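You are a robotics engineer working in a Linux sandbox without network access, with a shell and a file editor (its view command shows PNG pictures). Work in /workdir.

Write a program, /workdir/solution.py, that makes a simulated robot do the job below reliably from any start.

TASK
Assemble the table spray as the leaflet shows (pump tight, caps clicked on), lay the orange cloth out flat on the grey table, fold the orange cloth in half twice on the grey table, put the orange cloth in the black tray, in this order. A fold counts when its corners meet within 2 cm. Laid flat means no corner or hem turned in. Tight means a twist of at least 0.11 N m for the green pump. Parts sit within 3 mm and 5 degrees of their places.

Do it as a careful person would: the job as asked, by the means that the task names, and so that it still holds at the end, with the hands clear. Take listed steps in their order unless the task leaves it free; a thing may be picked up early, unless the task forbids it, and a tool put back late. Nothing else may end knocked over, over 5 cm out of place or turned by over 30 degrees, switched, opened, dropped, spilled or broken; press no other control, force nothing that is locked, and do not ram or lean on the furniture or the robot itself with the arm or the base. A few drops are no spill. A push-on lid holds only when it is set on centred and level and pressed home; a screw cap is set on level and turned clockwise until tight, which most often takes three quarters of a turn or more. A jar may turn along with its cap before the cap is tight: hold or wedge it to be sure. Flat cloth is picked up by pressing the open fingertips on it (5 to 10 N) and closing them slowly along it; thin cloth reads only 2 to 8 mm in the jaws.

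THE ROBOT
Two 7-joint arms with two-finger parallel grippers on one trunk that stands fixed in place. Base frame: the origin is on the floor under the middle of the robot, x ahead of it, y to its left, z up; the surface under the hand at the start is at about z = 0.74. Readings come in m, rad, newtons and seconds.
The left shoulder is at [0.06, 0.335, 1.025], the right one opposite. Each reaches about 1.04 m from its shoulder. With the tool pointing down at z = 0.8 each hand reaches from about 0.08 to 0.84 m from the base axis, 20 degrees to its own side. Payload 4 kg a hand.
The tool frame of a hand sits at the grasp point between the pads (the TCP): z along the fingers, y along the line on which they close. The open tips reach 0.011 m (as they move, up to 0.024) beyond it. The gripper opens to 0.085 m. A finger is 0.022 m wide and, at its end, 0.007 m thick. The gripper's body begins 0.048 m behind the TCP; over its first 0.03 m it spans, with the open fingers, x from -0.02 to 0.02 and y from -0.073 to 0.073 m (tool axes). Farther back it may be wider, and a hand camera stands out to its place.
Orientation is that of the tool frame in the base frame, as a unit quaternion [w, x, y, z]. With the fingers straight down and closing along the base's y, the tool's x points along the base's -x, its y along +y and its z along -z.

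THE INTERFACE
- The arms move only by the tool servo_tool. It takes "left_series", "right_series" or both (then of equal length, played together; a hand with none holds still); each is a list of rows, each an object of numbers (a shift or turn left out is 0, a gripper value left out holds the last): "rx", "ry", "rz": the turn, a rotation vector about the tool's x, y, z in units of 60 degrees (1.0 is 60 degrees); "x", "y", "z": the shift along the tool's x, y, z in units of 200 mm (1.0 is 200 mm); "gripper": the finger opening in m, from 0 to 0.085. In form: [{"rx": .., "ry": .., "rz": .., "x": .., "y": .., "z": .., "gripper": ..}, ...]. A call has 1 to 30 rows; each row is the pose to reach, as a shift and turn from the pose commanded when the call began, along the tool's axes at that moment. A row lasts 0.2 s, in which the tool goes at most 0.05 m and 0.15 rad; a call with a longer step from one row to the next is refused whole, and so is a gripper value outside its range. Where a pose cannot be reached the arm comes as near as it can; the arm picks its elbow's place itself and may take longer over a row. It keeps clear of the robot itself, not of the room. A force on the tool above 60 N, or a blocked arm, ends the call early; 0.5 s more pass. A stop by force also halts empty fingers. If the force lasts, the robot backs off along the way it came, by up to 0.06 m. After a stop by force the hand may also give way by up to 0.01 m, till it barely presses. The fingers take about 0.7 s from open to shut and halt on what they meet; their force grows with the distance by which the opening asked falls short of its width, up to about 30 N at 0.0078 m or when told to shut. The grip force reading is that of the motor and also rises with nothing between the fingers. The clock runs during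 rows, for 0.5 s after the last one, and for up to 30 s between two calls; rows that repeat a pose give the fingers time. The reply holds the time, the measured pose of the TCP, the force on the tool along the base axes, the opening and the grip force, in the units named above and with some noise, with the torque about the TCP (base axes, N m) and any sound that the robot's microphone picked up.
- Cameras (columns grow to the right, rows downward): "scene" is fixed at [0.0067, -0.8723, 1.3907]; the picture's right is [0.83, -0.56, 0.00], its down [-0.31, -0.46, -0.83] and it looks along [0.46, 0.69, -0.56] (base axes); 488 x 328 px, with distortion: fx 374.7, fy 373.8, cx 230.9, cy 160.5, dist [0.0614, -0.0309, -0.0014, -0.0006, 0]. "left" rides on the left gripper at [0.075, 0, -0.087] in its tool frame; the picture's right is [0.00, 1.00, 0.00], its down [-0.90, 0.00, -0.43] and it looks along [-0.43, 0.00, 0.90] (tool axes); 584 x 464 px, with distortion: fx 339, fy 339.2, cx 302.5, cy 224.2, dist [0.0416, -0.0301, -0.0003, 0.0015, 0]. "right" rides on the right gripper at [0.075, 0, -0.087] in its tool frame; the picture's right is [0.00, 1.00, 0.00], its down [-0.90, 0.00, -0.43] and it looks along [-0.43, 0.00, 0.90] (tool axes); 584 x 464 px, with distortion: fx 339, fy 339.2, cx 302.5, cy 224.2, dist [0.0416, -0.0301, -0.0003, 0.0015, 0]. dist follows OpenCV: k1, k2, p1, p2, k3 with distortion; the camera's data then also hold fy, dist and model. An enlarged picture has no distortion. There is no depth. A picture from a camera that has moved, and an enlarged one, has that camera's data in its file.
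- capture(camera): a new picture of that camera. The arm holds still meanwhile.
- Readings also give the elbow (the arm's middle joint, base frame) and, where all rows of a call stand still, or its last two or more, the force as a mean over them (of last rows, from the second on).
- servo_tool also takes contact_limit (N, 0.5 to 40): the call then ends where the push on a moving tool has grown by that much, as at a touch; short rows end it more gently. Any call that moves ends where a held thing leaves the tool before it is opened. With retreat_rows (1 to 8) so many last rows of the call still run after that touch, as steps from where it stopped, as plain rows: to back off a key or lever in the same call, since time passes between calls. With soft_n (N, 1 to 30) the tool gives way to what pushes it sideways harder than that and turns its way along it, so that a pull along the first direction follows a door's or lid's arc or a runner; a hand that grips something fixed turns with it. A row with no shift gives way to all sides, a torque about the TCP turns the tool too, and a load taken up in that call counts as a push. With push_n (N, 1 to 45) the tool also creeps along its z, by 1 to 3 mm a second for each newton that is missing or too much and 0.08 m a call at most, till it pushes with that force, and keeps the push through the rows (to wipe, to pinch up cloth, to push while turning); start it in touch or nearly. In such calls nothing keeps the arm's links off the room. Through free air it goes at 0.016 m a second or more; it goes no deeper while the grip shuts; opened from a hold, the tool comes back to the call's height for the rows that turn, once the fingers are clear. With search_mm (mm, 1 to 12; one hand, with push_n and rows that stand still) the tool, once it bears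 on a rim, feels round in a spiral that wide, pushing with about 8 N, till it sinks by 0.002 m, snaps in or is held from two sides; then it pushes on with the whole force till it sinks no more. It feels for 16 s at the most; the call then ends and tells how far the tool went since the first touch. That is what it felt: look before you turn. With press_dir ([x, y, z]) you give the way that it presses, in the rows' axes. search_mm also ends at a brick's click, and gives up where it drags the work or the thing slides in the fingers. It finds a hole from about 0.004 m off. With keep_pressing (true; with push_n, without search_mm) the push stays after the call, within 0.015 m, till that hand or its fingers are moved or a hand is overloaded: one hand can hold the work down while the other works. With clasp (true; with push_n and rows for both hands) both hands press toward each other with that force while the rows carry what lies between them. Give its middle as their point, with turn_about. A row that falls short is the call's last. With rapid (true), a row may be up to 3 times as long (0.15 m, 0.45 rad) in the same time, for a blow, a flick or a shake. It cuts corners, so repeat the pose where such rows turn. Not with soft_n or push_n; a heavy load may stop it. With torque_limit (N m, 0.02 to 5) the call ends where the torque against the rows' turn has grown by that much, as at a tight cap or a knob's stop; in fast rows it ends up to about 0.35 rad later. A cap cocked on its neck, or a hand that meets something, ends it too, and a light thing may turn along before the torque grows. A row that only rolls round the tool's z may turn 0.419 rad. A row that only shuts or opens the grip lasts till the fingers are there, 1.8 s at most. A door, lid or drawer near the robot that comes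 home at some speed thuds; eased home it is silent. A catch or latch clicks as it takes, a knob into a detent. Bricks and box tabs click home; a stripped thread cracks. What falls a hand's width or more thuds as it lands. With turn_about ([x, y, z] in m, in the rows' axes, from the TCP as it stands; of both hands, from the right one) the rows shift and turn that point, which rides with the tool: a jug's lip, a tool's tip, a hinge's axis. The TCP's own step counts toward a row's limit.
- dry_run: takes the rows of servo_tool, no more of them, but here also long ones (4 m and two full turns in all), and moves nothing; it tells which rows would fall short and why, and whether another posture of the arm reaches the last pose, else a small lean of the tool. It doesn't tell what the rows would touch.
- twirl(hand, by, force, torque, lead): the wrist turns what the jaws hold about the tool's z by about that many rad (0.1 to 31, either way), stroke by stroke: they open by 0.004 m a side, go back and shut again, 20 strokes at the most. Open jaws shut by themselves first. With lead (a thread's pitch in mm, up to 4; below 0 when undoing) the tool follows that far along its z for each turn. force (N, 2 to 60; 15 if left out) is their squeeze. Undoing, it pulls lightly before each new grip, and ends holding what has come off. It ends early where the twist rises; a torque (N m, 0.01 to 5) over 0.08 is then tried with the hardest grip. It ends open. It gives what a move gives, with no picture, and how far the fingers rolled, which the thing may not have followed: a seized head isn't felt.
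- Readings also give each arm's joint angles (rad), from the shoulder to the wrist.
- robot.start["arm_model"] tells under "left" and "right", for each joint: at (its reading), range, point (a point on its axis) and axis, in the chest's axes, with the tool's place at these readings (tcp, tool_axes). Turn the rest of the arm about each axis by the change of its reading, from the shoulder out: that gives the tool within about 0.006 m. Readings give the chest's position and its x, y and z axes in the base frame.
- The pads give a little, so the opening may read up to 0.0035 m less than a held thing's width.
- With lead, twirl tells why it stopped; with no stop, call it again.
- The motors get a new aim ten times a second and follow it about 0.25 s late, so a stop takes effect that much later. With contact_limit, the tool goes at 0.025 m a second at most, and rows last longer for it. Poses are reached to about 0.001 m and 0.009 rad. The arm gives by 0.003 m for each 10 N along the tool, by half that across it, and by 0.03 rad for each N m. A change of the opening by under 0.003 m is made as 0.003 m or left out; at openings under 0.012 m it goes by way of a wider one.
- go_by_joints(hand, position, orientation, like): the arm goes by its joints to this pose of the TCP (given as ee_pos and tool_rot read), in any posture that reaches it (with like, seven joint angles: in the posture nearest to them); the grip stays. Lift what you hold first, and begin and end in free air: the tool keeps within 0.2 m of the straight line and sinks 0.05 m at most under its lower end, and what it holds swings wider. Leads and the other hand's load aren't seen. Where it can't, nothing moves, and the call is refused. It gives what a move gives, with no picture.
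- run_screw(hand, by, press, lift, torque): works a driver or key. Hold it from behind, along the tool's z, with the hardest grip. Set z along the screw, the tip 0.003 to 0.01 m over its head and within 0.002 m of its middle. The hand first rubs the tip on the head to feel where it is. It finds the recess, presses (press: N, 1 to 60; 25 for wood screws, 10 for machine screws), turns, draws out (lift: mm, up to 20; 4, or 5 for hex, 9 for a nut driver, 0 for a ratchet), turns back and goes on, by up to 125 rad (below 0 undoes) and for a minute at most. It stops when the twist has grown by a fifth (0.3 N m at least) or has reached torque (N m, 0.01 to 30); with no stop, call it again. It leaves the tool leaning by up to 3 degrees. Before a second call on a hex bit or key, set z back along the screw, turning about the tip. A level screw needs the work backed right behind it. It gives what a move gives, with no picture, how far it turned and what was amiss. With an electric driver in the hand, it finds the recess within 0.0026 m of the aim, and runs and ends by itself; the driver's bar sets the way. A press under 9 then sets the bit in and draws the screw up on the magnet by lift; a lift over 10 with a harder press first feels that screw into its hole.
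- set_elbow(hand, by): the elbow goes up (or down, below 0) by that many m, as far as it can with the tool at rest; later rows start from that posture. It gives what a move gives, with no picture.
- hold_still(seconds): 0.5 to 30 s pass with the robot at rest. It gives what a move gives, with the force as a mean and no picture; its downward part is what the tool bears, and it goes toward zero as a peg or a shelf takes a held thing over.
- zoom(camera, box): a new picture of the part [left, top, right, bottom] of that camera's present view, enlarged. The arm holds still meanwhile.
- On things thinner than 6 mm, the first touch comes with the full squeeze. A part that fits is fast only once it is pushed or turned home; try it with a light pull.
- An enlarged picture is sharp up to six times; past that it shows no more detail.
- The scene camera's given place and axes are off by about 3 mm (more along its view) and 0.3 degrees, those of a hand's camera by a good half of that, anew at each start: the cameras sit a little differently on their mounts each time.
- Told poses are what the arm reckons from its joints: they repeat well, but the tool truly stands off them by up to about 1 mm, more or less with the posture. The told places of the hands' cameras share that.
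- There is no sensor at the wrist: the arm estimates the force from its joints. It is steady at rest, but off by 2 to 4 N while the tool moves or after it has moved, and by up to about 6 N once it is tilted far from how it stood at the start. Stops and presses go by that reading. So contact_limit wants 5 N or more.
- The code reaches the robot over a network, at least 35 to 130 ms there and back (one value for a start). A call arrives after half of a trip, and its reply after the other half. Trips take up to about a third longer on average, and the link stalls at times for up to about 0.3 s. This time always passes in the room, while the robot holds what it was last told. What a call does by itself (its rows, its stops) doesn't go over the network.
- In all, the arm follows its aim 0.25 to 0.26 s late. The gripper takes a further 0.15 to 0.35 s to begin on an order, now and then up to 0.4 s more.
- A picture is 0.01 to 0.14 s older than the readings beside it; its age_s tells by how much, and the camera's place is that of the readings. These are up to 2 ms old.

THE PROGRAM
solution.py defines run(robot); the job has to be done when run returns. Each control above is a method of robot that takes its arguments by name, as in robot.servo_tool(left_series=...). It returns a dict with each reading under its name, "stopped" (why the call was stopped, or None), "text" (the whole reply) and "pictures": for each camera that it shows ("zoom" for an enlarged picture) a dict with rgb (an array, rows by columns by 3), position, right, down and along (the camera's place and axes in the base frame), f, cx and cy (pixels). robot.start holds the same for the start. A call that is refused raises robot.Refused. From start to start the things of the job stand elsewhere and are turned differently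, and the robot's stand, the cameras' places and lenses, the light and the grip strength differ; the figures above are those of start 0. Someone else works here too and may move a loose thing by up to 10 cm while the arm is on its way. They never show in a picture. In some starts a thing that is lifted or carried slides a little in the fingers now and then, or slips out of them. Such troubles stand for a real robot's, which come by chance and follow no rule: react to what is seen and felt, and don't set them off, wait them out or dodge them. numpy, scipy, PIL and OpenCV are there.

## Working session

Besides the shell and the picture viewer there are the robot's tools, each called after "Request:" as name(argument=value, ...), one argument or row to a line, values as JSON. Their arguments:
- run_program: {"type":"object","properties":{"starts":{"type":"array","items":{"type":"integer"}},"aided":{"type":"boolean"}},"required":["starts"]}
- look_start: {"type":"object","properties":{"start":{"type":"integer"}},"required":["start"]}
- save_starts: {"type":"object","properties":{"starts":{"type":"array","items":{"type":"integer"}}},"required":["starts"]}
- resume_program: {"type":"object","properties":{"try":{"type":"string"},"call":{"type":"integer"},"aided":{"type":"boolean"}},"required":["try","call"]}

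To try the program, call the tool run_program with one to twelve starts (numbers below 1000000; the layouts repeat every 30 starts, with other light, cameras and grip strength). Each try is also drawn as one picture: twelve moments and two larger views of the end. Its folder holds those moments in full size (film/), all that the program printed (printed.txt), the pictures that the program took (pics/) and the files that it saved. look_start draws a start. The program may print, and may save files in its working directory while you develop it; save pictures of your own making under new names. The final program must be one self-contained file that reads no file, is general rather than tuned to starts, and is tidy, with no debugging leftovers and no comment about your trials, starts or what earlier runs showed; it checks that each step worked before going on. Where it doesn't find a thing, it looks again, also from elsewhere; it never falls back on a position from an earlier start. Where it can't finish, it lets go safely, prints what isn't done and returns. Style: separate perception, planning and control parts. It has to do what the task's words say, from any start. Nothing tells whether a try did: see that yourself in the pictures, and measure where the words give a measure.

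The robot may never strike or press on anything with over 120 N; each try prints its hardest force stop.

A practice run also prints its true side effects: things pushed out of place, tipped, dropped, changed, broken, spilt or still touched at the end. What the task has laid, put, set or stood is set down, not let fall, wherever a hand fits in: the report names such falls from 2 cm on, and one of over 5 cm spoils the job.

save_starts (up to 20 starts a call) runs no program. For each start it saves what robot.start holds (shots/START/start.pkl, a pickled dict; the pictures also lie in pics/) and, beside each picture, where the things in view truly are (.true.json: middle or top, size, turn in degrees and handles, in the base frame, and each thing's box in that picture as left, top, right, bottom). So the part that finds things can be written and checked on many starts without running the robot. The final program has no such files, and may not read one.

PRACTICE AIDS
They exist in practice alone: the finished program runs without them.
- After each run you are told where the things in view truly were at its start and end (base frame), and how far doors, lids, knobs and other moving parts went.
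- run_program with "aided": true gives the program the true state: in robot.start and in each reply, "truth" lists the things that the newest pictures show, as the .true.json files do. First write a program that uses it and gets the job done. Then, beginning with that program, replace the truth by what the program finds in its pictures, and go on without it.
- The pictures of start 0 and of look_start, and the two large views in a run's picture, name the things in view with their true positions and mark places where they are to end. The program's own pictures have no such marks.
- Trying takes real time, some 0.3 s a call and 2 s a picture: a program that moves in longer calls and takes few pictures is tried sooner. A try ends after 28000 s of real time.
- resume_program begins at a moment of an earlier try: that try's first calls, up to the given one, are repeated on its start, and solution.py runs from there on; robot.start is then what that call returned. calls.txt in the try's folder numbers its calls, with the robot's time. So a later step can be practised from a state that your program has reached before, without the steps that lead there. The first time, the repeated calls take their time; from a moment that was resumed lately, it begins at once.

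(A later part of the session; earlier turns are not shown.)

Request:
run_program(
  starts=[202,204,205,206,207,208,223,237,240,241,242,243],
)

```text
start 202: the program ran to its end; ended at 613 s after 257 calls; force stops 0; side effects: none; picture: runs/076_start202/film.png
truly, at the start (base frame, m): white mister bottle middle [0.337, 0.378, 0.803], turned -138.0 degrees; yellow neck ring middle [0.609, 0.231, 0.744], turned -56.0 degrees; green pump middle [0.64, 0.37, 0.809], turned -85.0 degrees; spray button middle [0.521, 0.3, 0.748], turned 56.0 degrees; blue cover middle [0.492, 0.449, 0.756], turned 52.0 degrees; orange cloth middle [0.455, 0.097, 0.756], its own corners [[0.543, 0.138, 0.745], [0.503, 0.052, 0.741], [0.494, -0.028, 0.741], [0.297, 0.111, 0.749]], 34% lying open; grey table top [0.63, 0.09, 0.74], turned -90.0 degrees; cloth tray top [0.473, -0.237, 0.744], turned -97.0 degrees; pump stand middle [0.64, 0.37, 0.786], turned -85.0 degrees; black tray middle [0.473, -0.237, 0.755], turned -97.0 degrees
truly, at the end (base frame, m): white mister bottle middle [0.338, 0.379, 0.803], turned -140.0 degrees; yellow neck ring middle [0.338, 0.379, 0.847], turned -73.0 degrees; green pump middle [0.338, 0.379, 0.829], turned -98.0 degrees; blue cover middle [0.338, 0.379, 0.888], turned 52.0 degrees; orange cloth middle [0.466, -0.226, 0.751], its own corners [[0.411, -0.138, 0.747], [0.409, -0.152, 0.746], [0.416, -0.137, 0.745], [0.407, -0.147, 0.754]], 25% lying open; grey table top [0.63, 0.09, 0.74], turned -90.0 degrees; cloth tray top [0.473, -0.237, 0.744], turned -97.0 degrees; pump stand middle [0.64, 0.37, 0.786], turned -85.0 degrees; black tray middle [0.473, -0.237, 0.755], turned -97.0 degrees
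The spray is assembled, and the cloth lies in the tray, folded twice.

start 204: the program ran to its end; ended at 944 s after 372 calls; force stops 0; side effects: none; picture: runs/076_start204/film.png
truly, at the start (base frame, m): white mister bottle middle [0.587, 0.283, 0.803], turned 89.0 degrees; yellow neck ring middle [0.57, 0.19, 0.744], turned 117.0 degrees; green pump middle [0.501, 0.346, 0.809], turned -88.0 degrees; spray button middle [0.405, 0.208, 0.748], turned -127.0 degrees; blue cover middle [0.35, 0.273, 0.756], turned 40.0 degrees; orange cloth middle [0.444, -0.05, 0.756], its own corners [[0.551, -0.026, 0.757], [0.481, -0.101, 0.741], [0.484, -0.179, 0.741], [0.284, -0.01, 0.747]], 40% lying open; grey table top [0.58, -0.01, 0.74], turned -90.0 degrees; cloth tray top [0.478, -0.355, 0.744], turned -112.0 degrees; pump stand middle [0.501, 0.346, 0.786], turned -88.0 degrees; black tray middle [0.478, -0.355, 0.755], turned -112.0 degrees; leaflet middle [0.771, 0.051, 0.873], turned -97.0 degrees
truly, at the end (base frame, m): white mister bottle middle [0.577, 0.433, 0.803], turned 83.0 degrees; orange cloth middle [0.478, -0.351, 0.751], its own corners [[0.443, -0.258, 0.752], [0.441, -0.269, 0.763], [0.439, -0.255, 0.745], [0.443, -0.258, 0.749]], 26% lying open; grey table top [0.58, -0.01, 0.74], turned -90.0 degrees; cloth tray top [0.478, -0.355, 0.744], turned -112.0 degrees; pump stand middle [0.501, 0.346, 0.786], turned -88.0 degrees; black tray middle [0.478, -0.355, 0.755], turned -112.0 degrees
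The spray is assembled, and the cloth lies in the tray, folded twice.

start 205: the program ran to its end; ended at 1142 s after 446 calls; force stops 0; side effects: none; picture: runs/076_start205/film.png
truly, at the start (base frame, m): white mister bottle middle [0.474, 0.353, 0.803], turned 29.0 degrees; yellow neck ring middle [0.69, 0.329, 0.744], turned 149.0 degrees; green pump middle [0.717, 0.233, 0.809], turned -118.0 degrees; spray button middle [0.625, 0.137, 0.748], turned -24.0 degrees; blue cover middle [0.604, 0.271, 0.756], turned -128.0 degrees; orange cloth middle [0.607, 0.002, 0.758], its own corners [[0.703, 0.045, 0.753], [0.68, -0.048, 0.743], [0.635, -0.035, 0.763], [0.457, 0.042, 0.751]], 31% lying open; grey table top [0.73, 0.04, 0.74], turned -90.0 degrees; cloth tray top [0.618, -0.324, 0.744], turned -97.0 degrees; black tray middle [0.618, -0.324, 0.755], turned -97.0 degrees
truly, at the end (base frame, m): white mister bottle middle [0.476, 0.353, 0.803], turned 29.0 degrees; orange cloth middle [0.612, -0.324, 0.75], its own corners [[0.552, -0.25, 0.748], [0.551, -0.243, 0.746], [0.55, -0.251, 0.754], [0.551, -0.241, 0.752]], 26% lying open; grey table top [0.73, 0.04, 0.74], turned -90.0 degrees; cloth tray top [0.618, -0.324, 0.744], turned -97.0 degrees; black tray middle [0.618, -0.324, 0.755], turned -97.0 degrees
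The spray is assembled, and the cloth lies in the tray, folded twice.

start 206: the program ran to its end; ended at 1486 s after 576 calls; force stops 0; side effects: none; picture: runs/076_start206/film.png
truly, at the start (base frame, m): white mister bottle middle [0.532, 0.126, 0.803], turned -5.0 degrees; yellow neck ring middle [0.589, 0.308, 0.744], turned 35.0 degrees; green pump middle [0.633, 0.167, 0.809], turned -53.0 degrees; spray button middle [0.488, 0.045, 0.748], turned -125.0 degrees; blue cover middle [0.387, 0.076, 0.756], turned -161.0 degrees; orange cloth middle [0.487, -0.069, 0.755], its own corners [[0.585, -0.031, 0.747], [0.549, -0.128, 0.741], [0.528, -0.208, 0.745], [0.35, -0.004, 0.752]], 39% lying open; grey table top [0.63, -0.11, 0.74], turned -90.0 degrees; cloth tray top [0.444, -0.453, 0.744], turned -73.0 degrees; black tray middle [0.444, -0.453, 0.755], turned -73.0 degrees; pump stand middle [0.633, 0.167, 0.786], turned -53.0 degrees
truly, at the end (base frame, m): white mister bottle middle [0.517, 0.253, 0.803], turned -15.0 degrees; yellow neck ring middle [0.517, 0.253, 0.847], turned -5.0 degrees; green pump middle [0.517, 0.253, 0.829], turned -92.0 degrees; blue cover middle [0.517, 0.253, 0.888], turned -143.0 degrees; orange cloth middle [0.437, -0.448, 0.751], its own corners [[0.351, -0.402, 0.755], [0.353, -0.389, 0.745], [0.353, -0.398, 0.75], [0.356, -0.393, 0.759]], 26% lying open; grey table top [0.63, -0.11, 0.74], turned -90.0 degrees; cloth tray top [0.444, -0.453, 0.744], turned -73.0 degrees; black tray middle [0.444, -0.453, 0.755], turned -73.0 degrees
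The spray is assembled, and the cloth lies in the tray, folded twice.

start 207: the program ran to its end; ended at 4430 s after 1634 calls; force stops 0; side effects: none; picture: runs/076_start207/film.png
truly, at the start (base frame, m): white mister bottle middle [0.39, 0.115, 0.803], turned 171.0 degrees; yellow neck ring middle [0.312, 0.258, 0.744], turned -153.0 degrees; green pump middle [0.384, 0.205, 0.809], turned -100.0 degrees; spray button middle [0.352, 0.057, 0.748], turned -67.0 degrees; blue cover middle [0.458, 0.084, 0.756], turned 93.0 degrees; orange cloth middle [0.375, -0.148, 0.756], its own corners [[0.462, -0.1, 0.745], [0.424, -0.191, 0.744], [0.442, -0.252, 0.741], [0.213, -0.144, 0.743]], 33% lying open; grey table top [0.53, -0.11, 0.74], turned -90.0 degrees; cloth tray top [0.387, -0.397, 0.744], turned -94.0 degrees; pump stand middle [0.384, 0.205, 0.786], turned -100.0 degrees; black tray middle [0.387, -0.397, 0.755], turned -94.0 degrees; leaflet middle [0.727, 0.088, 0.873], turned -98.0 degrees
truly, at the end (base frame, m): white mister bottle middle [0.477, 0.301, 0.803], turned 165.0 degrees; yellow neck ring middle [0.478, 0.302, 0.847], turned 10.0 degrees; green pump middle [0.477, 0.301, 0.829], turned -105.0 degrees; blue cover middle [0.477, 0.301, 0.888], turned 33.0 degrees; orange cloth middle [0.389, -0.383, 0.751], its own corners [[0.33, -0.304, 0.746], [0.326, -0.31, 0.746], [0.324, -0.314, 0.752], [0.325, -0.314, 0.754]], 25% lying open; grey table top [0.53, -0.11, 0.74], turned -90.0 degrees; cloth tray top [0.387, -0.397, 0.744], turned -94.0 degrees; black tray middle [0.387, -0.397, 0.755], turned -94.0 degrees; pump stand middle [0.384, 0.205, 0.786], turned -100.0 degrees
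The spray is assembled, and the cloth lies in the tray, folded twice.

start 208: the program ran to its end; ended at 2448 s after 861 calls; force stops 0; side effects: none; picture: runs/076_start208/film.png
truly, at the start (base frame, m): white mister bottle middle [0.43, 0.339, 0.803], turned -80.0 degrees; yellow neck ring middle [0.603, 0.097, 0.744], turned -40.0 degrees; green pump middle [0.608, 0.206, 0.809], turned -119.0 degrees; spray button middle [0.697, 0.067, 0.748], turned 25.0 degrees; blue cover middle [0.447, 0.223, 0.756], turned -11.0 degrees; orange cloth middle [0.612, -0.09, 0.756], its own corners [[0.703, -0.065, 0.759], [0.678, -0.145, 0.742], [0.653, -0.201, 0.774], [0.449, -0.071, 0.751]], 36% lying open; grey table top [0.73, -0.06, 0.74], turned -90.0 degrees; cloth tray top [0.684, -0.362, 0.744], turned -69.0 degrees; pump stand middle [0.608, 0.206, 0.786], turned -119.0 degrees; black tray middle [0.684, -0.362, 0.755], turned -69.0 degrees
truly, at the end (base frame, m): white mister bottle middle [0.432, 0.337, 0.803], turned -78.0 degrees; yellow neck ring middle [0.432, 0.338, 0.847], turned 16.0 degrees; green pump middle [0.432, 0.337, 0.829], turned -117.0 degrees; blue cover middle [0.432, 0.337, 0.888], turned 38.0 degrees; orange cloth middle [0.677, -0.361, 0.75], its own corners [[0.583, -0.318, 0.748], [0.586, -0.323, 0.755], [0.585, -0.326, 0.757], [0.584, -0.318, 0.745]], 26% lying open; grey table top [0.73, -0.06, 0.74], turned -90.0 degrees; cloth tray top [0.684, -0.362, 0.744], turned -69.0 degrees; black tray middle [0.684, -0.362, 0.755], turned -69.0 degrees
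The spray is assembled, and the cloth lies in the tray, folded twice.

start 223: the program ran to its end; ended at 3200 s after 1112 calls; force stops 0; side effects: none; picture: runs/076_start223/film.png
truly, at the start (base frame, m): white mister bottle middle [0.424, 0.259, 0.803], turned -6.0 degrees; yellow neck ring middle [0.473, 0.333, 0.744], turned 42.0 degrees; green pump middle [0.35, 0.341, 0.809], turned -121.0 degrees; spray button middle [0.631, 0.387, 0.748], turned 74.0 degrees; blue cover middle [0.535, 0.168, 0.756], turned -140.0 degrees; orange cloth middle [0.406, 0.005, 0.755], its own corners [[0.512, 0.031, 0.752], [0.445, -0.045, 0.741], [0.461, -0.091, 0.747], [0.26, 0.072, 0.745]], 39% lying open; grey table top [0.53, 0.04, 0.74], turned -90.0 degrees; cloth tray top [0.334, -0.278, 0.744], turned -98.0 degrees; pump stand middle [0.35, 0.341, 0.786], turned -121.0 degrees; leaflet middle [0.708, 0.115, 0.873], turned -86.0 degrees; black tray middle [0.334, -0.278, 0.755], turned -98.0 degrees
truly, at the end (base frame, m): white mister bottle middle [0.448, 0.386, 0.803], turned -5.0 degrees; green pump middle [0.448, 0.386, 0.829], turned -136.0 degrees; blue cover middle [0.448, 0.386, 0.888], turned -145.0 degrees; orange cloth middle [0.39, 0.129, 0.747], its own corners [[0.324, 0.201, 0.744], [0.32, 0.204, 0.741], [0.321, 0.199, 0.757], [0.336, 0.213, 0.745]], 26% lying open; grey table top [0.53, 0.04, 0.74], turned -90.0 degrees; cloth tray top [0.668, -0.099, 0.744], turned 5.0 degrees; pump stand middle [0.35, 0.341, 0.786], turned -121.0 degrees
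Stopped: the tray is nowhere to be seen. Not done: laying the cloth flat, folding it twice and putting it in the tray.

start 237: the program ran to its end; ended at 1176 s after 486 calls; force stops 0; side effects: none; picture: runs/076_start237/film.png
truly, at the start (base frame, m): white mister bottle middle [0.39, 0.115, 0.803], turned 171.0 degrees; yellow neck ring middle [0.312, 0.258, 0.744], turned -153.0 degrees; green pump middle [0.384, 0.205, 0.809], turned -100.0 degrees; spray button middle [0.352, 0.057, 0.748], turned -67.0 degrees; blue cover middle [0.458, 0.084, 0.756], turned 93.0 degrees; orange cloth middle [0.376, -0.148, 0.756], its own corners [[0.462, -0.1, 0.745], [0.424, -0.191, 0.744], [0.442, -0.251, 0.741], [0.213, -0.144, 0.743]], 33% lying open; grey table top [0.53, -0.11, 0.74], turned -90.0 degrees; cloth tray top [0.387, -0.397, 0.744], turned -94.0 degrees; pump stand middle [0.384, 0.205, 0.786], turned -100.0 degrees; black tray middle [0.387, -0.397, 0.755], turned -94.0 degrees; leaflet middle [0.727, 0.088, 0.873], turned -98.0 degrees
truly, at the end (base frame, m): white mister bottle middle [0.452, 0.277, 0.803], turned 165.0 degrees; blue cover middle [0.452, 0.277, 0.888], turned 137.0 degrees; orange cloth middle [0.392, -0.373, 0.751], its own corners [[0.331, -0.288, 0.753], [0.338, -0.298, 0.745], [0.334, -0.301, 0.747], [0.333, -0.288, 0.745]], 26% lying open; grey table top [0.53, -0.11, 0.74], turned -90.0 degrees; cloth tray top [0.387, -0.397, 0.744], turned -94.0 degrees; black tray middle [0.387, -0.397, 0.755], turned -94.0 degrees; pump stand middle [0.384, 0.205, 0.786], turned -100.0 degrees
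The spray is assembled, and the cloth lies in the tray, folded twice.

start 240: the program ran to its end; ended at 431 s after 195 calls; force stops 0; side effects: none; picture: runs/076_start240/film.png
truly, at the start (base frame, m): white mister bottle middle [0.606, 0.162, 0.803], turned 129.0 degrees; yellow neck ring middle [0.31, 0.251, 0.744], turned -175.0 degrees; green pump middle [0.382, 0.122, 0.809], turned -86.0 degrees; spray button middle [0.574, 0.002, 0.748], turned -100.0 degrees; blue cover middle [0.37, 0.218, 0.756], turned -163.0 degrees; orange cloth middle [0.363, -0.079, 0.756], its own corners [[0.446, -0.025, 0.745], [0.416, -0.119, 0.743], [0.431, -0.186, 0.744], [0.214, -0.052, 0.76]], 33% lying open; grey table top [0.53, -0.11, 0.74], turned -90.0 degrees; cloth tray top [0.374, -0.45, 0.744], turned -102.0 degrees; pump stand middle [0.382, 0.122, 0.786], turned -86.0 degrees; black tray middle [0.374, -0.45, 0.755], turned -102.0 degrees
truly, at the end (base frame, m): white mister bottle middle [0.606, 0.162, 0.803], turned 129.0 degrees; yellow neck ring middle [0.374, 0.541, 0.744], turned 7.0 degrees; green pump middle [0.382, 0.122, 0.809], turned -86.0 degrees; spray button middle [0.574, 0.002, 0.748], turned -100.0 degrees; blue cover middle [0.37, 0.218, 0.756], turned -163.0 degrees; orange cloth middle [0.474, -0.251, 0.758], its own corners [[0.492, -0.199, 0.762], [0.372, -0.237, 0.75], [0.472, -0.319, 0.741], [0.539, -0.207, 0.741]], 20% lying open; grey table top [0.53, -0.11, 0.74], turned -90.0 degrees; cloth tray top [0.374, -0.45, 0.744], turned -102.0 degrees; black tray middle [0.374, -0.45, 0.755], turned -102.0 degrees
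Stopped: the yellow ring cannot be taken. Not done: assembling the spray; laying the cloth flat, folding it twice and putting it in the tray.

start 241: the program ran to its end; ended at 1704 s after 619 calls; force stops 0; side effects: none; picture: runs/076_start241/film.png
truly, at the start (base frame, m): white mister bottle middle [0.492, 0.312, 0.803], turned 27.0 degrees; yellow neck ring middle [0.496, 0.222, 0.744], turned -32.0 degrees; green pump middle [0.676, 0.231, 0.809], turned -87.0 degrees; spray button middle [0.618, 0.135, 0.748], turned 144.0 degrees; blue cover middle [0.412, 0.104, 0.756], turned 83.0 degrees; orange cloth middle [0.561, -0.037, 0.756], its own corners [[0.639, 0.032, 0.751], [0.617, -0.061, 0.741], [0.66, -0.093, 0.758], [0.408, -0.033, 0.754]], 33% lying open; grey table top [0.63, -0.01, 0.74], turned -90.0 degrees; cloth tray top [0.555, -0.313, 0.744], turned -68.0 degrees; black tray middle [0.555, -0.313, 0.755], turned -68.0 degrees; pump stand middle [0.676, 0.231, 0.786], turned -87.0 degrees
truly, at the end (base frame, m): white mister bottle middle [0.493, 0.31, 0.803], turned 30.0 degrees; yellow neck ring middle [0.492, 0.31, 0.847], turned -152.0 degrees; green pump middle [0.493, 0.31, 0.83], turned -82.0 degrees; blue cover middle [0.493, 0.31, 0.888], turned 112.0 degrees; orange cloth middle [0.553, -0.305, 0.751], its own corners [[0.468, -0.256, 0.747], [0.465, -0.269, 0.748], [0.458, -0.262, 0.746], [0.461, -0.265, 0.757]], 26% lying open; grey table top [0.63, -0.01, 0.74], turned -90.0 degrees; cloth tray top [0.555, -0.313, 0.744], turned -68.0 degrees; black tray middle [0.555, -0.313, 0.755], turned -68.0 degrees
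The spray is assembled, and the cloth lies in the tray, folded twice.

start 242: the program ran to its end; ended at 3149 s after 1165 calls; force stops 0; side effects: none; picture: runs/076_start242/film.png
truly, at the start (base frame, m): white mister bottle middle [0.548, 0.137, 0.803], turned 159.0 degrees; yellow neck ring middle [0.536, 0.333, 0.744], turned -175.0 degrees; green pump middle [0.47, 0.229, 0.809], turned -73.0 degrees; spray button middle [0.363, 0.277, 0.748], turned 31.0 degrees; blue cover middle [0.33, 0.325, 0.756], turned -176.0 degrees; orange cloth middle [0.437, -0.051, 0.756], its own corners [[0.527, -0.01, 0.745], [0.484, -0.1, 0.743], [0.485, -0.17, 0.741], [0.278, -0.02, 0.741]], 32% lying open; grey table top [0.58, -0.01, 0.74], turned -90.0 degrees; cloth tray top [0.466, -0.356, 0.744], turned -109.0 degrees; pump stand middle [0.47, 0.229, 0.786], turned -73.0 degrees
truly, at the end (base frame, m): white mister bottle middle [0.548, 0.324, 0.803], turned 156.0 degrees; yellow neck ring middle [0.547, 0.324, 0.847], turned 134.0 degrees; green pump middle [0.548, 0.324, 0.829], turned -89.0 degrees; blue cover middle [0.548, 0.324, 0.888], turned 169.0 degrees; orange cloth middle [0.47, -0.354, 0.751], its own corners [[0.429, -0.262, 0.747], [0.433, -0.263, 0.746], [0.425, -0.264, 0.745], [0.427, -0.27, 0.754]], 26% lying open; grey table top [0.58, -0.01, 0.74], turned -90.0 degrees; cloth tray top [0.466, -0.356, 0.744], turned -109.0 degrees; black tray middle [0.466, -0.356, 0.755], turned -109.0 degrees; pump stand middle [0.47, 0.229, 0.786], turned -73.0 degrees
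The spray is assembled, and the cloth lies in the tray, folded twice.

start 243: the program ran to its end; ended at 4863 s after 1733 calls; force stops 0; side effects: none; picture: runs/076_start243/film.png
truly, at the start (base frame, m): white mister bottle middle [0.368, 0.284, 0.803], turned -67.0 degrees; yellow neck ring middle [0.313, 0.147, 0.744], turned 90.0 degrees; green pump middle [0.508, 0.279, 0.809], turned -93.0 degrees; spray button middle [0.467, 0.029, 0.748], turned 136.0 degrees; blue cover middle [0.441, 0.196, 0.756], turned -66.0 degrees; orange cloth middle [0.429, -0.046, 0.755], its own corners [[0.487, 0.044, 0.745], [0.511, -0.065, 0.741], [0.526, -0.143, 0.744], [0.269, -0.046, 0.746]], 39% lying open; grey table top [0.53, -0.06, 0.74], turned -90.0 degrees; cloth tray top [0.359, -0.364, 0.744], turned -127.0 degrees; pump stand middle [0.508, 0.279, 0.786], turned -93.0 degrees; leaflet middle [0.744, -0.027, 0.873], turned -92.0 degrees
truly, at the end (base frame, m): white mister bottle middle [0.291, 0.333, 0.803], turned -64.0 degrees; orange cloth middle [0.362, -0.363, 0.75], its own corners [[0.343, -0.264, 0.746], [0.345, -0.264, 0.749], [0.331, -0.274, 0.753], [0.348, -0.266, 0.745]], 26% lying open; grey table top [0.53, -0.06, 0.74], turned -90.0 degrees; cloth tray top [0.359, -0.364, 0.744], turned -127.0 degrees; black tray middle [0.359, -0.364, 0.755], turned -127.0 degrees; pump stand middle [0.508, 0.279, 0.786], turned -93.0 degrees
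The left arm keeps its posture: it found no way there; nothing moved
The left arm keeps its posture: it found no way there; nothing moved
The left arm keeps its posture: it found no way there; nothing moved
The left arm keeps its posture: it found no way there; nothing moved
The spray is assembled, and the cloth lies in the tray, folded twice.
```

```bash
cd /workdir; ls runs/076_start223 runs/076_start240; ls runs/076_start223/pics | wc -l; cat runs/076_start240/calls.txt | cut -c1-170 | head -210
```

```text
runs/076_start223:
calls.txt
film
film.png
pics
printed.txt
solution.py

runs/076_start240:
calls.txt
film
film.png
pics
printed.txt
solution.py
410
1 1.6 s servo_tool
2 1.7 s capture
3 1.8 s capture
4 3.2 s servo_tool
5 3.3 s capture
6 3.5 s capture
7 10.2 s servo_tool
8 10.3 s capture
9 10.4 s capture
10 12.3 s servo_tool
11 12.4 s capture
12 12.5 s capture
13 14.6 s servo_tool
14 14.7 s capture
15 14.8 s capture
16 18.2 s servo_tool
17 18.3 s capture
18 18.4 s capture
19 26.8 s servo_tool
20 34.0 s go_by_joints
21 37.5 s servo_tool
22 44.1 s go_by_joints
23 46.9 s servo_tool
24 46.9 s capture
25 47.0 s zoom
26 52.9 s servo_tool
27 52.9 s capture
28 53.0 s zoom
29 58.8 s servo_tool
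30 58.9 s capture
31 59.0 s zoom
32 62.1 s servo_tool
33 62.2 s capture
34 65.2 s servo_tool
35 67.1 s servo_tool
36 67.9 s servo_tool
37 71.7 s servo_tool
38 71.8 s capture
39 71.9 s zoom
40 74.7 s servo_tool
41 79.6 s servo_tool
42 79.7 s capture
43 85.9 s servo_tool
44 89.4 s servo_tool
45 91.8 s servo_tool
46 91.9 s capture
47 92.0 s zoom
48 94.1 s servo_tool
49 96.5 s servo_tool
50 98.1 s servo_tool
51 99.9 s servo_tool
52 105.2 s servo_tool
53 107.2 s servo_tool
54 107.3 s capture
55 109.1 s servo_tool
56 109.2 s capture
57 112.0 s servo_tool
58 112.1 s capture
59 114.6 s servo_tool
60 114.7 s capture
61 120.1 s servo_tool
62 126.5 s go_by_joints
63 129.3 s servo_tool
64 129.3 s capture
65 131.9 s servo_tool
66 132.0 s capture
67 134.1 s servo_tool
68 134.2 s capture
69 136.7 s servo_tool
70 136.8 s capture
71 143.2 s servo_tool
72 146.2 s servo_tool
73 146.3 s capture
74 146.4 s zoom
75 151.7 s servo_tool
76 154.6 s servo_tool
77 156.6 s servo_tool
78 160.2 s servo_tool
79 166.8 s servo_tool
80 167.8 s servo_tool
81 173.2 s servo_tool
82 175.4 s servo_tool
83 177.6 s servo_tool
84 181.6 s servo_tool
85 188.4 s go_by_joints
86 191.9 s servo_tool
87 192.0 s capture
88 192.1 s zoom
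89 195.1 s servo_tool
90 197.4 s servo_tool
91 197.5 s capture
92 199.9 s servo_tool
93 200.0 s capture
94 202.7 s servo_tool
95 202.8 s capture
96 204.7 s servo_tool
97 204.7 s capture
98 209.5 s servo_tool
99 209.6 s capture
100 211.4 s servo_tool
101 217.7 s go_by_joints
102 219.8 s servo_tool
103 219.9 s capture
104 222.7 s servo_tool
105 222.8 s capture
106 224.6 s servo_tool
107 224.7 s capture
108 229.6 s servo_tool
109 229.7 s capture
110 232.3 s servo_tool
111 232.4 s capture
112 234.4 s servo_tool
113 234.5 s capture
114 236.4 s servo_tool
115 236.5 s capture
116 242.1 s servo_tool
117 248.5 s go_by_joints
118 251.5 s servo_tool
119 251.6 s capture
120 251.7 s zoom
121 257.3 s servo_tool
122 259.6 s servo_tool
123 261.5 s servo_tool
124 270.3 s servo_tool
125 277.7 s servo_tool
126 279.3 s servo_tool
127 284.4 s servo_tool
128 286.0 s servo_tool
129 288.2 s servo_tool
130 292.2 s servo_tool
131 292.3 s capture
132 292.4 s zoom
133 295.4 s servo_tool
134 297.0 s servo_tool
135 297.1 s capture
136 299.0 s servo_tool
137 299.1 s capture
138 301.3 s servo_tool
139 301.4 s capture
140 303.6 s servo_tool
141 303.6 s capture
142 308.7 s servo_tool
143 308.8 s capture
144 310.6 s servo_tool
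145 317.0 s go_by_joints
146 318.4 s servo_tool
147 318.5 s capture
148 320.6 s servo_tool
149 320.6 s capture
150 322.6 s servo_tool
151 322.7 s capture
152 327.6 s servo_tool
153 327.7 s capture
154 330.3 s servo_tool
155 330.4 s capture
156 332.4 s servo_tool
157 332.5 s capture
158 335.0 s servo_tool
159 335.1 s capture
160 341.4 s servo_tool
161 348.6 s go_by_joints
162 351.6 s servo_tool
163 351.7 s capture
164 351.8 s zoom
165 357.3 s servo_tool
166 360.2 s servo_tool
167 362.2 s servo_tool
168 370.0 s servo_tool
169 376.6 s servo_tool
170 381.8 s servo_tool
171 384.8 s servo_tool
172 386.8 s servo_tool
173 390.8 s servo_tool
174 390.9 s capture
175 391.0 s zoom
176 394.0 s servo_tool
177 396.3 s servo_tool
178 396.4 s capture
179 398.9 s servo_tool
180 399.0 s capture
181 401.0 s servo_tool
182 401.1 s capture
183 404.0 s servo_tool
184 404.1 s capture
185 409.1 s servo_tool
186 409.1 s capture
187 411.7 s servo_tool
188 418.9 s go_by_joints
189 420.3 s servo_tool
190 420.4 s capture
191 422.6 s servo_tool
192 422.7 s capture
193 424.7 s servo_tool
194 424.8 s capture
195 430.7 s servo_tool
```

View /workdir/runs/076_start223/film.png

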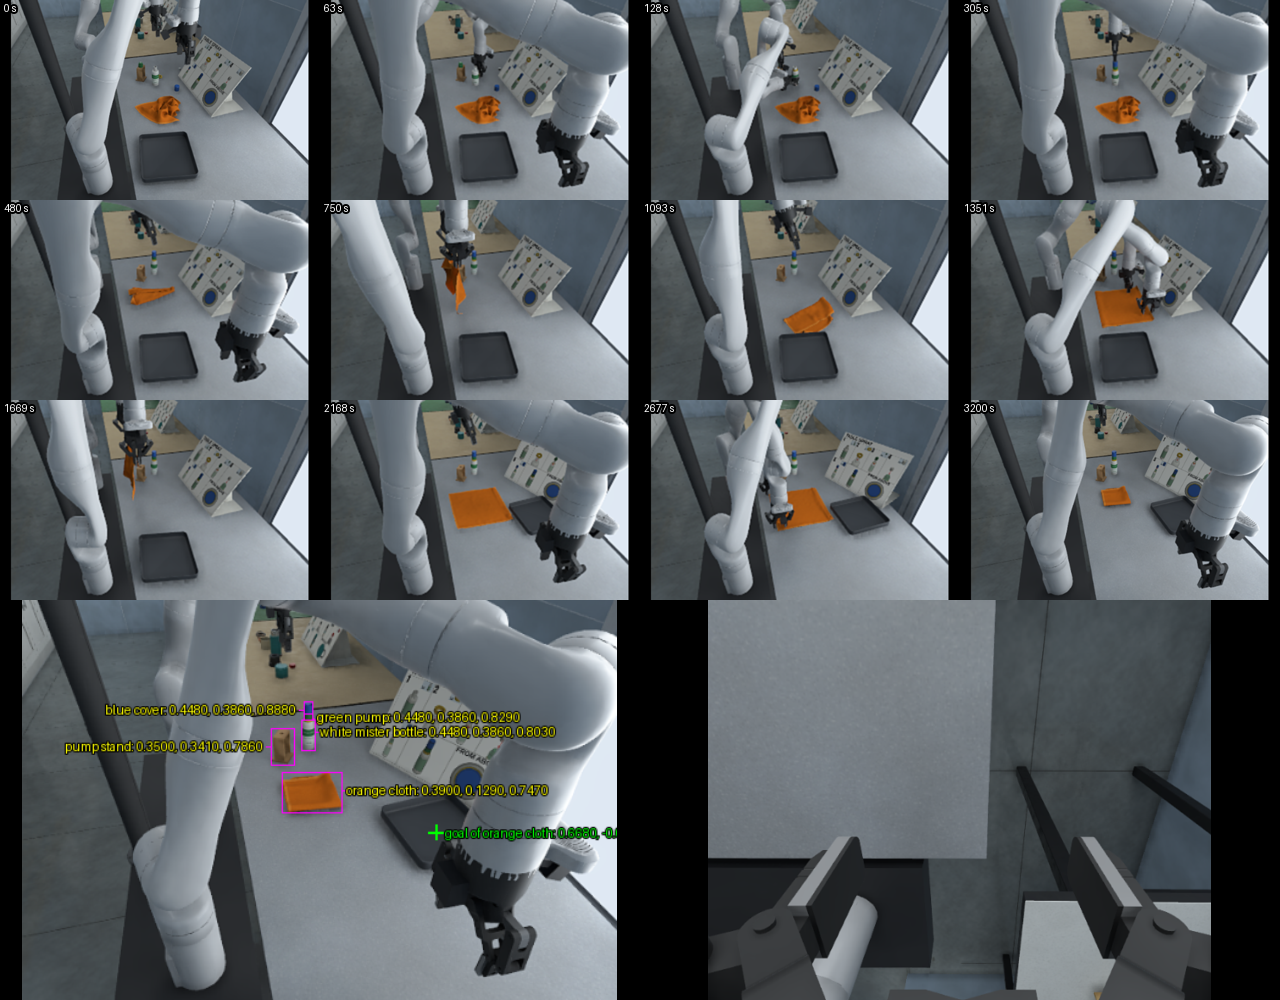

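View /workdir/runs/076_start240/film.png

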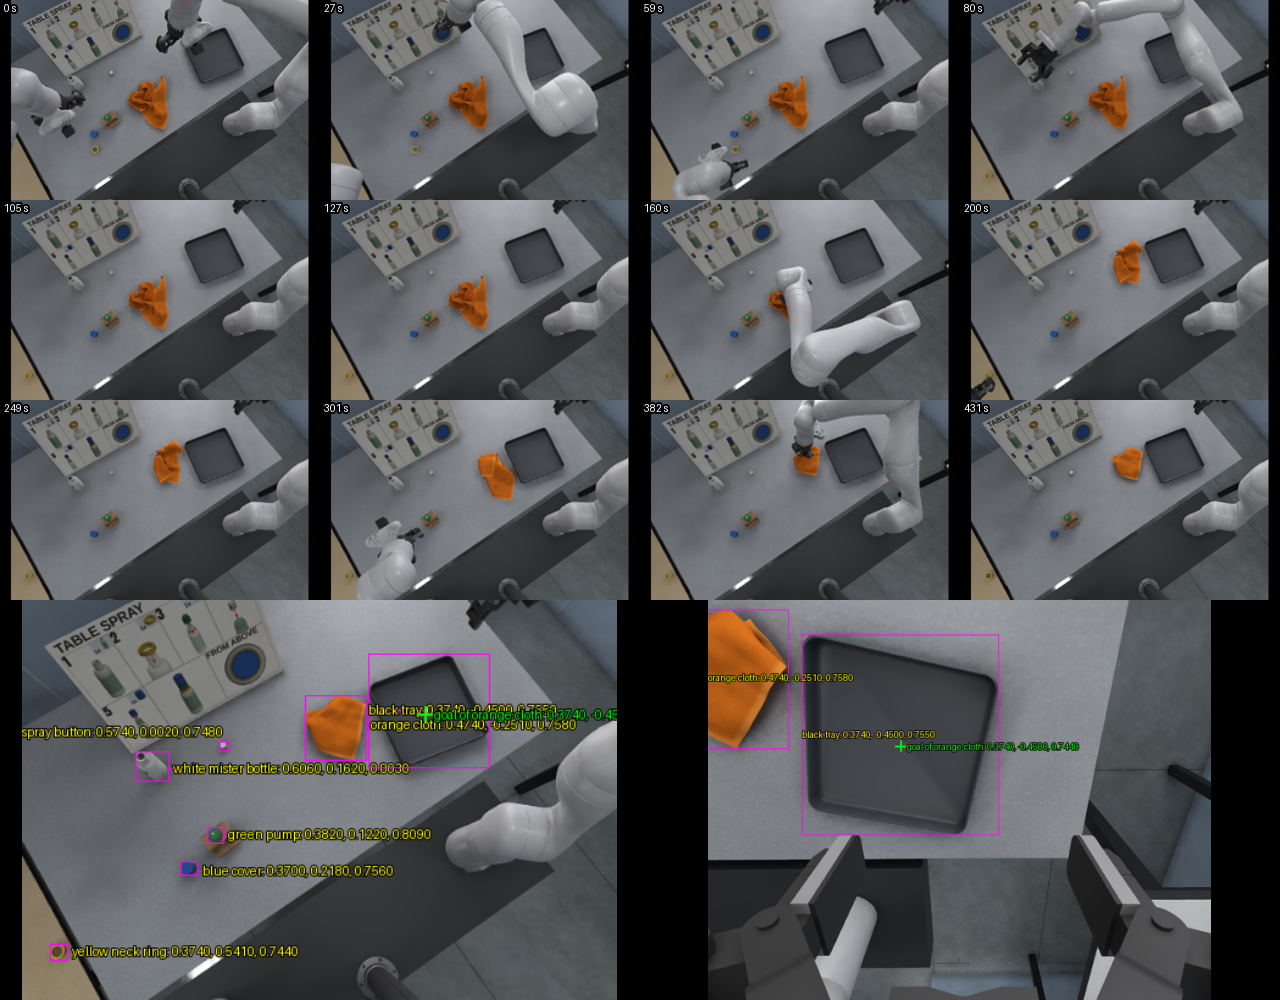

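```bash
cd /workdir && cat src/40_control.py src/41_survey.py
```

```text
# ======================================================================================
# Control
# ======================================================================================

MAX_ROWS = 30
FAST, GENTLE, SLOW = 0.045, 0.025, 0.008          # metres a row
TURN_STEP = 7.5                                   # degrees a row
EASY_POSTURE = [-0.5, 0.35, 0.0, 1.55, 0.0, 1.3, 0.3]   # of a parked arm: every joint far from its stops


class Arms:
    """Both arms, their grippers and the cameras."""

    def __init__(self, robot):
        self.robot = robot
        self.state = dict(robot.start)
        self.sounds = []
        self.busy = set()                         # hands that hold something down and must stay
        self.casts = {side: colour_cast(robot.start["pictures"][side]) for side in SIDES}
        self.squints = dict.fromkeys(SIDES, (0.0, 0.0))   # of each camera: how far off its told axis it looks (rad)

    def call(self, control, **arguments):
        reply = getattr(self.robot, control)(**arguments)
        self.state.update(reply)
        self.sounds.append(str(reply.get("heard", "")))
        return reply

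    # ---- readings

    def pose(self, side):
        """The measured pose, its yaw counted so that it tells how far the wrist is wound up."""
        pose = Pose.from_reading(self.state[side + "_ee_pos"], self.state[side + "_tool_rot"])
        roll = math.degrees(self.state[side + "_joint angles"][6]) * (1 if side == "right" else -1)
        return replace(pose, yaw=nearest_turn(pose.yaw, neutral_yaw(side, pose) + roll))

    def opening(self, side):
        return self.state[side + "_opening"]

    def force(self, side):
        return np.array(self.state[side + "_wrist_force"])

    # ---- motion

    def play(self, tracks, grips=None, **options):
        """Runs through a list of poses for each hand, one a row; grips holds an opening or one for each row."""
        count = len(next(iter(tracks.values())))
        grips = {side: np.broadcast_to(grip, count) for side, grip in (grips or {}).items()}
        for first in range(0, count, MAX_ROWS):
            series = {}
            for side, track in tracks.items():
                rows = self._rows(self.pose(side), track[first:first + MAX_ROWS])
                for row, grip in zip(rows, grips[side][first:] if side in grips else ()):
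                    row["gripper"] = float(grip)
                series[side + "_series"] = rows
            reply = self.call("servo_tool", **series, **options)
            if reply["stopped"] or any("out of reach" in key for key in reply):
                break
        return reply

    @staticmethod
    def _rows(origin, poses):
        """Rows from origin through the poses; a step that is too long is cut down to what a row allows."""
        back, rows = origin.axes.T, []
        shift, turn = np.zeros(3), Rotation.identity()
        for pose in poses:
            step = back @ (pose.p - origin.p) - shift
            twist = (turn.inv() * Rotation.from_matrix(back @ pose.axes)).as_rotvec()
            shift = shift + step * min(1.0, 0.049 / max(norm(step), 1e-9))
            turn = turn * Rotation.from_rotvec(twist * min(1.0, 0.147 / max(norm(twist), 1e-9)))
            values = [*(shift / 0.2), *(turn.as_rotvec(degrees=True) / 60.0)]
            rows.append(dict(zip(("x", "y", "z", "rx", "ry", "rz"), map(float, values))))
        return rows

    def tracks(self, routes, speed, wound=False):
        """Poses, one a row, that take each hand through its waypoints, the hands in step."""
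        last = {side: self.pose(side) for side in routes}
        tracks = {side: [] for side in routes}
        for waypoints in zip(*routes.values()):
            goals = dict(zip(routes, waypoints))
            if not wound:
                goals = {side: replace(goal, yaw=neutral_yaw(side, goal) + wrist_roll(side, goal))
                         for side, goal in goals.items()}
            rows = max(max(norm(goal.p - last[side].p) / speed,
                           math.hypot(goal.yaw - last[side].yaw, norm(goal.lean - last[side].lean)) / TURN_STEP)
                       for side, goal in goals.items())
            rows = math.ceil(rows) if rows > 0.1 else 0 if any(tracks.values()) else 1
            for side, goal in goals.items():
                tracks[side] += [last[side].toward(goal, (k + 1) / rows) for k in range(rows)]
            last = goals
        return tracks

    def move_all(self, routes, speed=FAST, grips=None, rest=0, **options):
        tracks = self.tracks(routes, speed)
        return self.play({side: track + track[-1:] * rest for side, track in tracks.items()}, grips, **options)

    def move(self, side, *waypoints, speed=FAST, grip=None, rest=0, **options):
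        return self.move_all({side: waypoints}, speed, None if grip is None else {side: grip}, rest, **options)

    def miss(self, side, goal):
        return norm(self.pose(side).p - goal.p)

    def reached(self, side, goal):
        return self.miss(side, goal) < 0.008 and norm(self.pose(side).axes - goal.axes) < 0.1

    def settle(self, side, goal, within=0.0004):
        """Corrects the last fraction of a millimetre."""
        for _ in range(3):
            if self.miss(side, goal) < within:
                break
            self.move(side, goal, speed=SLOW, rest=1)

    def stand(self, sides, grips, **options):
        """Rows without motion, one for each opening in grips."""
        return self.call("servo_tool", **{side + "_series": [{"gripper": float(grip)} for grip in grips]
                                          for side in sides}, **options)

    def grip(self, side, opening):
        self.stand([side], [opening])
        return self.opening(side)

    # ---- travel

    def raise_elbow(self, side):
        if self.state[side + "_elbow"][2] < elbow_place(side, self.pose(side))[2] - 0.004:
            self.call("set_elbow", hand=side, by=0.3)

    def wound_up(self, side):
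        joints = self.state[side + "_joint angles"]
        return max(map(abs, joints[:5:2])) > 2.0 or joints[5] < -0.1

    def unwind(self, side):
        """Parks the hand and brings its arm back to an easy posture."""
        rest = parked(side)
        self.travel({side: rest})
        x, y, z, w = map(float, Rotation.from_matrix(rest.axes).as_quat())
        try:
            self.call("go_by_joints", hand=side, position=rest.p.tolist(), orientation=[w, x, y, z], like=EASY_POSTURE)
        except self.robot.Refused as refusal:
            print(f"The {side} arm keeps its posture: {refusal}")

    def travel(self, goals, grip=None):
        """Moves by way of a height that clears what stands on the table. Two hands that go down together
        keep their elbows up, out of each other's way."""
        routes = {side: [overhead(side, self.pose(side), 0.5), overhead(side, self.pose(side)),
                         overhead(side, goal), overhead(side, goal, 0.5), goal] for side, goal in goals.items()}
        grips = None if grip is None else dict.fromkeys(goals, grip)
        if len(goals) == 2 and min(goal.p[2] for goal in goals.values()) < TRAVEL_Z - 0.1:
            self.move_all({side: route[:3] for side, route in routes.items()}, grips=grips)
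            for side in SIDES:
                self.raise_elbow(side)
            routes = {side: route[2:] for side, route in routes.items()}
        self.move_all(routes, grips=grips)

    def go(self, goals, grip=None):
        """Parks idle hands and takes the others to their goals; tells whether they got there."""
        free = [side for side in SIDES if side not in self.busy]
        for side in filter(self.wound_up, free):
            self.unwind(side)
        for side in free:
            if side not in goals and self.miss(side, parked(side)) > 0.02:
                self.travel({side: parked(side)})
        for last in (False, True):
            self.travel(goals, grip)
            short = [side for side, goal in goals.items() if not self.reached(side, goal)]
            if last or not short:
                return not short
            for side in short:
                self.unwind(side)

    def withdraw(self):
        """Sets down what the hands may still hold, opens them and parks them."""
        try:
            for side in SIDES:
                if 0.0007 < self.opening(side) < 0.045 and self.state[side + "_finger_force"] > 10:
                    self.move(side, self.pose(side).at_z(TABLE_Z + 0.04), speed=SLOW, contact_limit=6)
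                    self.grip(side, self.opening(side) + 0.03)
            self.travel({side: parked(side) for side in SIDES})
        except self.robot.Refused as refusal:
            print(f"The hands stay where they are: {refusal}")

    # ---- pictures

    def _view(self, side, picture, grey=None):
        x, y = np.multiply(self.squints[side], picture["f"])
        return View({**picture, "cx": picture["cx"] + x, "cy": picture["cy"] + y}, grey, self.casts[side])

    def capture(self, side):
        return self._view(side, self.call("capture", camera=side)["pictures"][side])

    def zoom(self, side, view, points, margin):
        """An enlarged picture of the part of the present view that holds the points."""
        return self._view(side, self.call("zoom", camera=side, box=view.box_round(points, margin))["pictures"]["zoom"], view.grey)


VIEW_SHIFTS = ((0.0, 0.0), (-0.06, 0.05), (0.04, 0.1))


def mirrored(pose):
    """The left hand's pose, and its like for the right hand."""
    return {"left": [pose], "right": [replace(pose, p=pose.p * [1, -1, 1])]}


def look_ahead(arms):
    """Finds the leaflet in pairs of pictures taken a little apart."""
    for x, z, lean in ((0.42, 1.08, 30.0), (0.46, 1.12, 20.0), (0.36, 1.05, 40.0)):
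        views = []
        for y in (0.12, 0.24):
            arms.move_all(mirrored(Pose(np.array([x, y, z]), 0.0, AHEAD * lean)))
            views.append([arms.capture(side) for side in SIDES])
        leaflet = find_leaflet(np.vstack([stereo_points(*pair) for pair in zip(*views)]))
        if leaflet is not None:
            return leaflet
    raise Trouble("the leaflet is nowhere to be seen")


def look_down(arms, sides, shift=(0.0, 0.0)):
    """Pictures of each hand's half of the table."""
    views = {side: [] for side in sides}
    for spot in ((0.60, 0.36), (0.40, 0.38), (0.42, 0.15), (0.61, 0.15)):
        routes = mirrored(Pose(np.zeros(3), 180.0, AHEAD * 20).placing(CAMERA_AT, at(np.add(spot, shift), 0.44)))
        arms.go({side: routes[side][0] for side in sides})
        for side in sides:
            views[side].append(arms.capture(side))
    return views


def note_part(room, views, part, mark=None, height=None, ruled_out=()):
    """Notes where the part, or the mark on top of it, shows most clearly, if that is clear enough."""
    solids = [room.leaflet] + [Post(xy, 0.02, 0.0) for xy in ruled_out]
    clearness, xy = find_part(views, mark or part, (room.edge, -0.12), (0.8, 0.62), solids, height)
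    if clearness > CLEAR_MARK:
        room.note(part, xy)


def survey(arms):
    leaflet = look_ahead(arms)
    for shift in VIEW_SHIFTS:
        views = look_down(arms, SIDES, shift)
        every = views["left"] + views["right"]
        room = Room(find_edge(every, AHEAD, 0.1, 0.5), -(find_edge(every, -LEFTWARD, -0.75, -0.4) or -0.65), leaflet)
        clearness, room.tray = best(find_tray(view) for view in views["right"])
        room.cloth = best((cloth.whole + cloth.area, cloth) for cloth in map(find_cloth, every) if cloth is not None)[1]
        if room.edge and room.cloth and clearness > CLEAR_TRAY:
            for part in PARTS:
                note_part(room, views["left"], part)
            if BOTTLE in room.places and PUMP in room.places:
                return room
    raise Trouble("not all of the job's things are to be seen")
```

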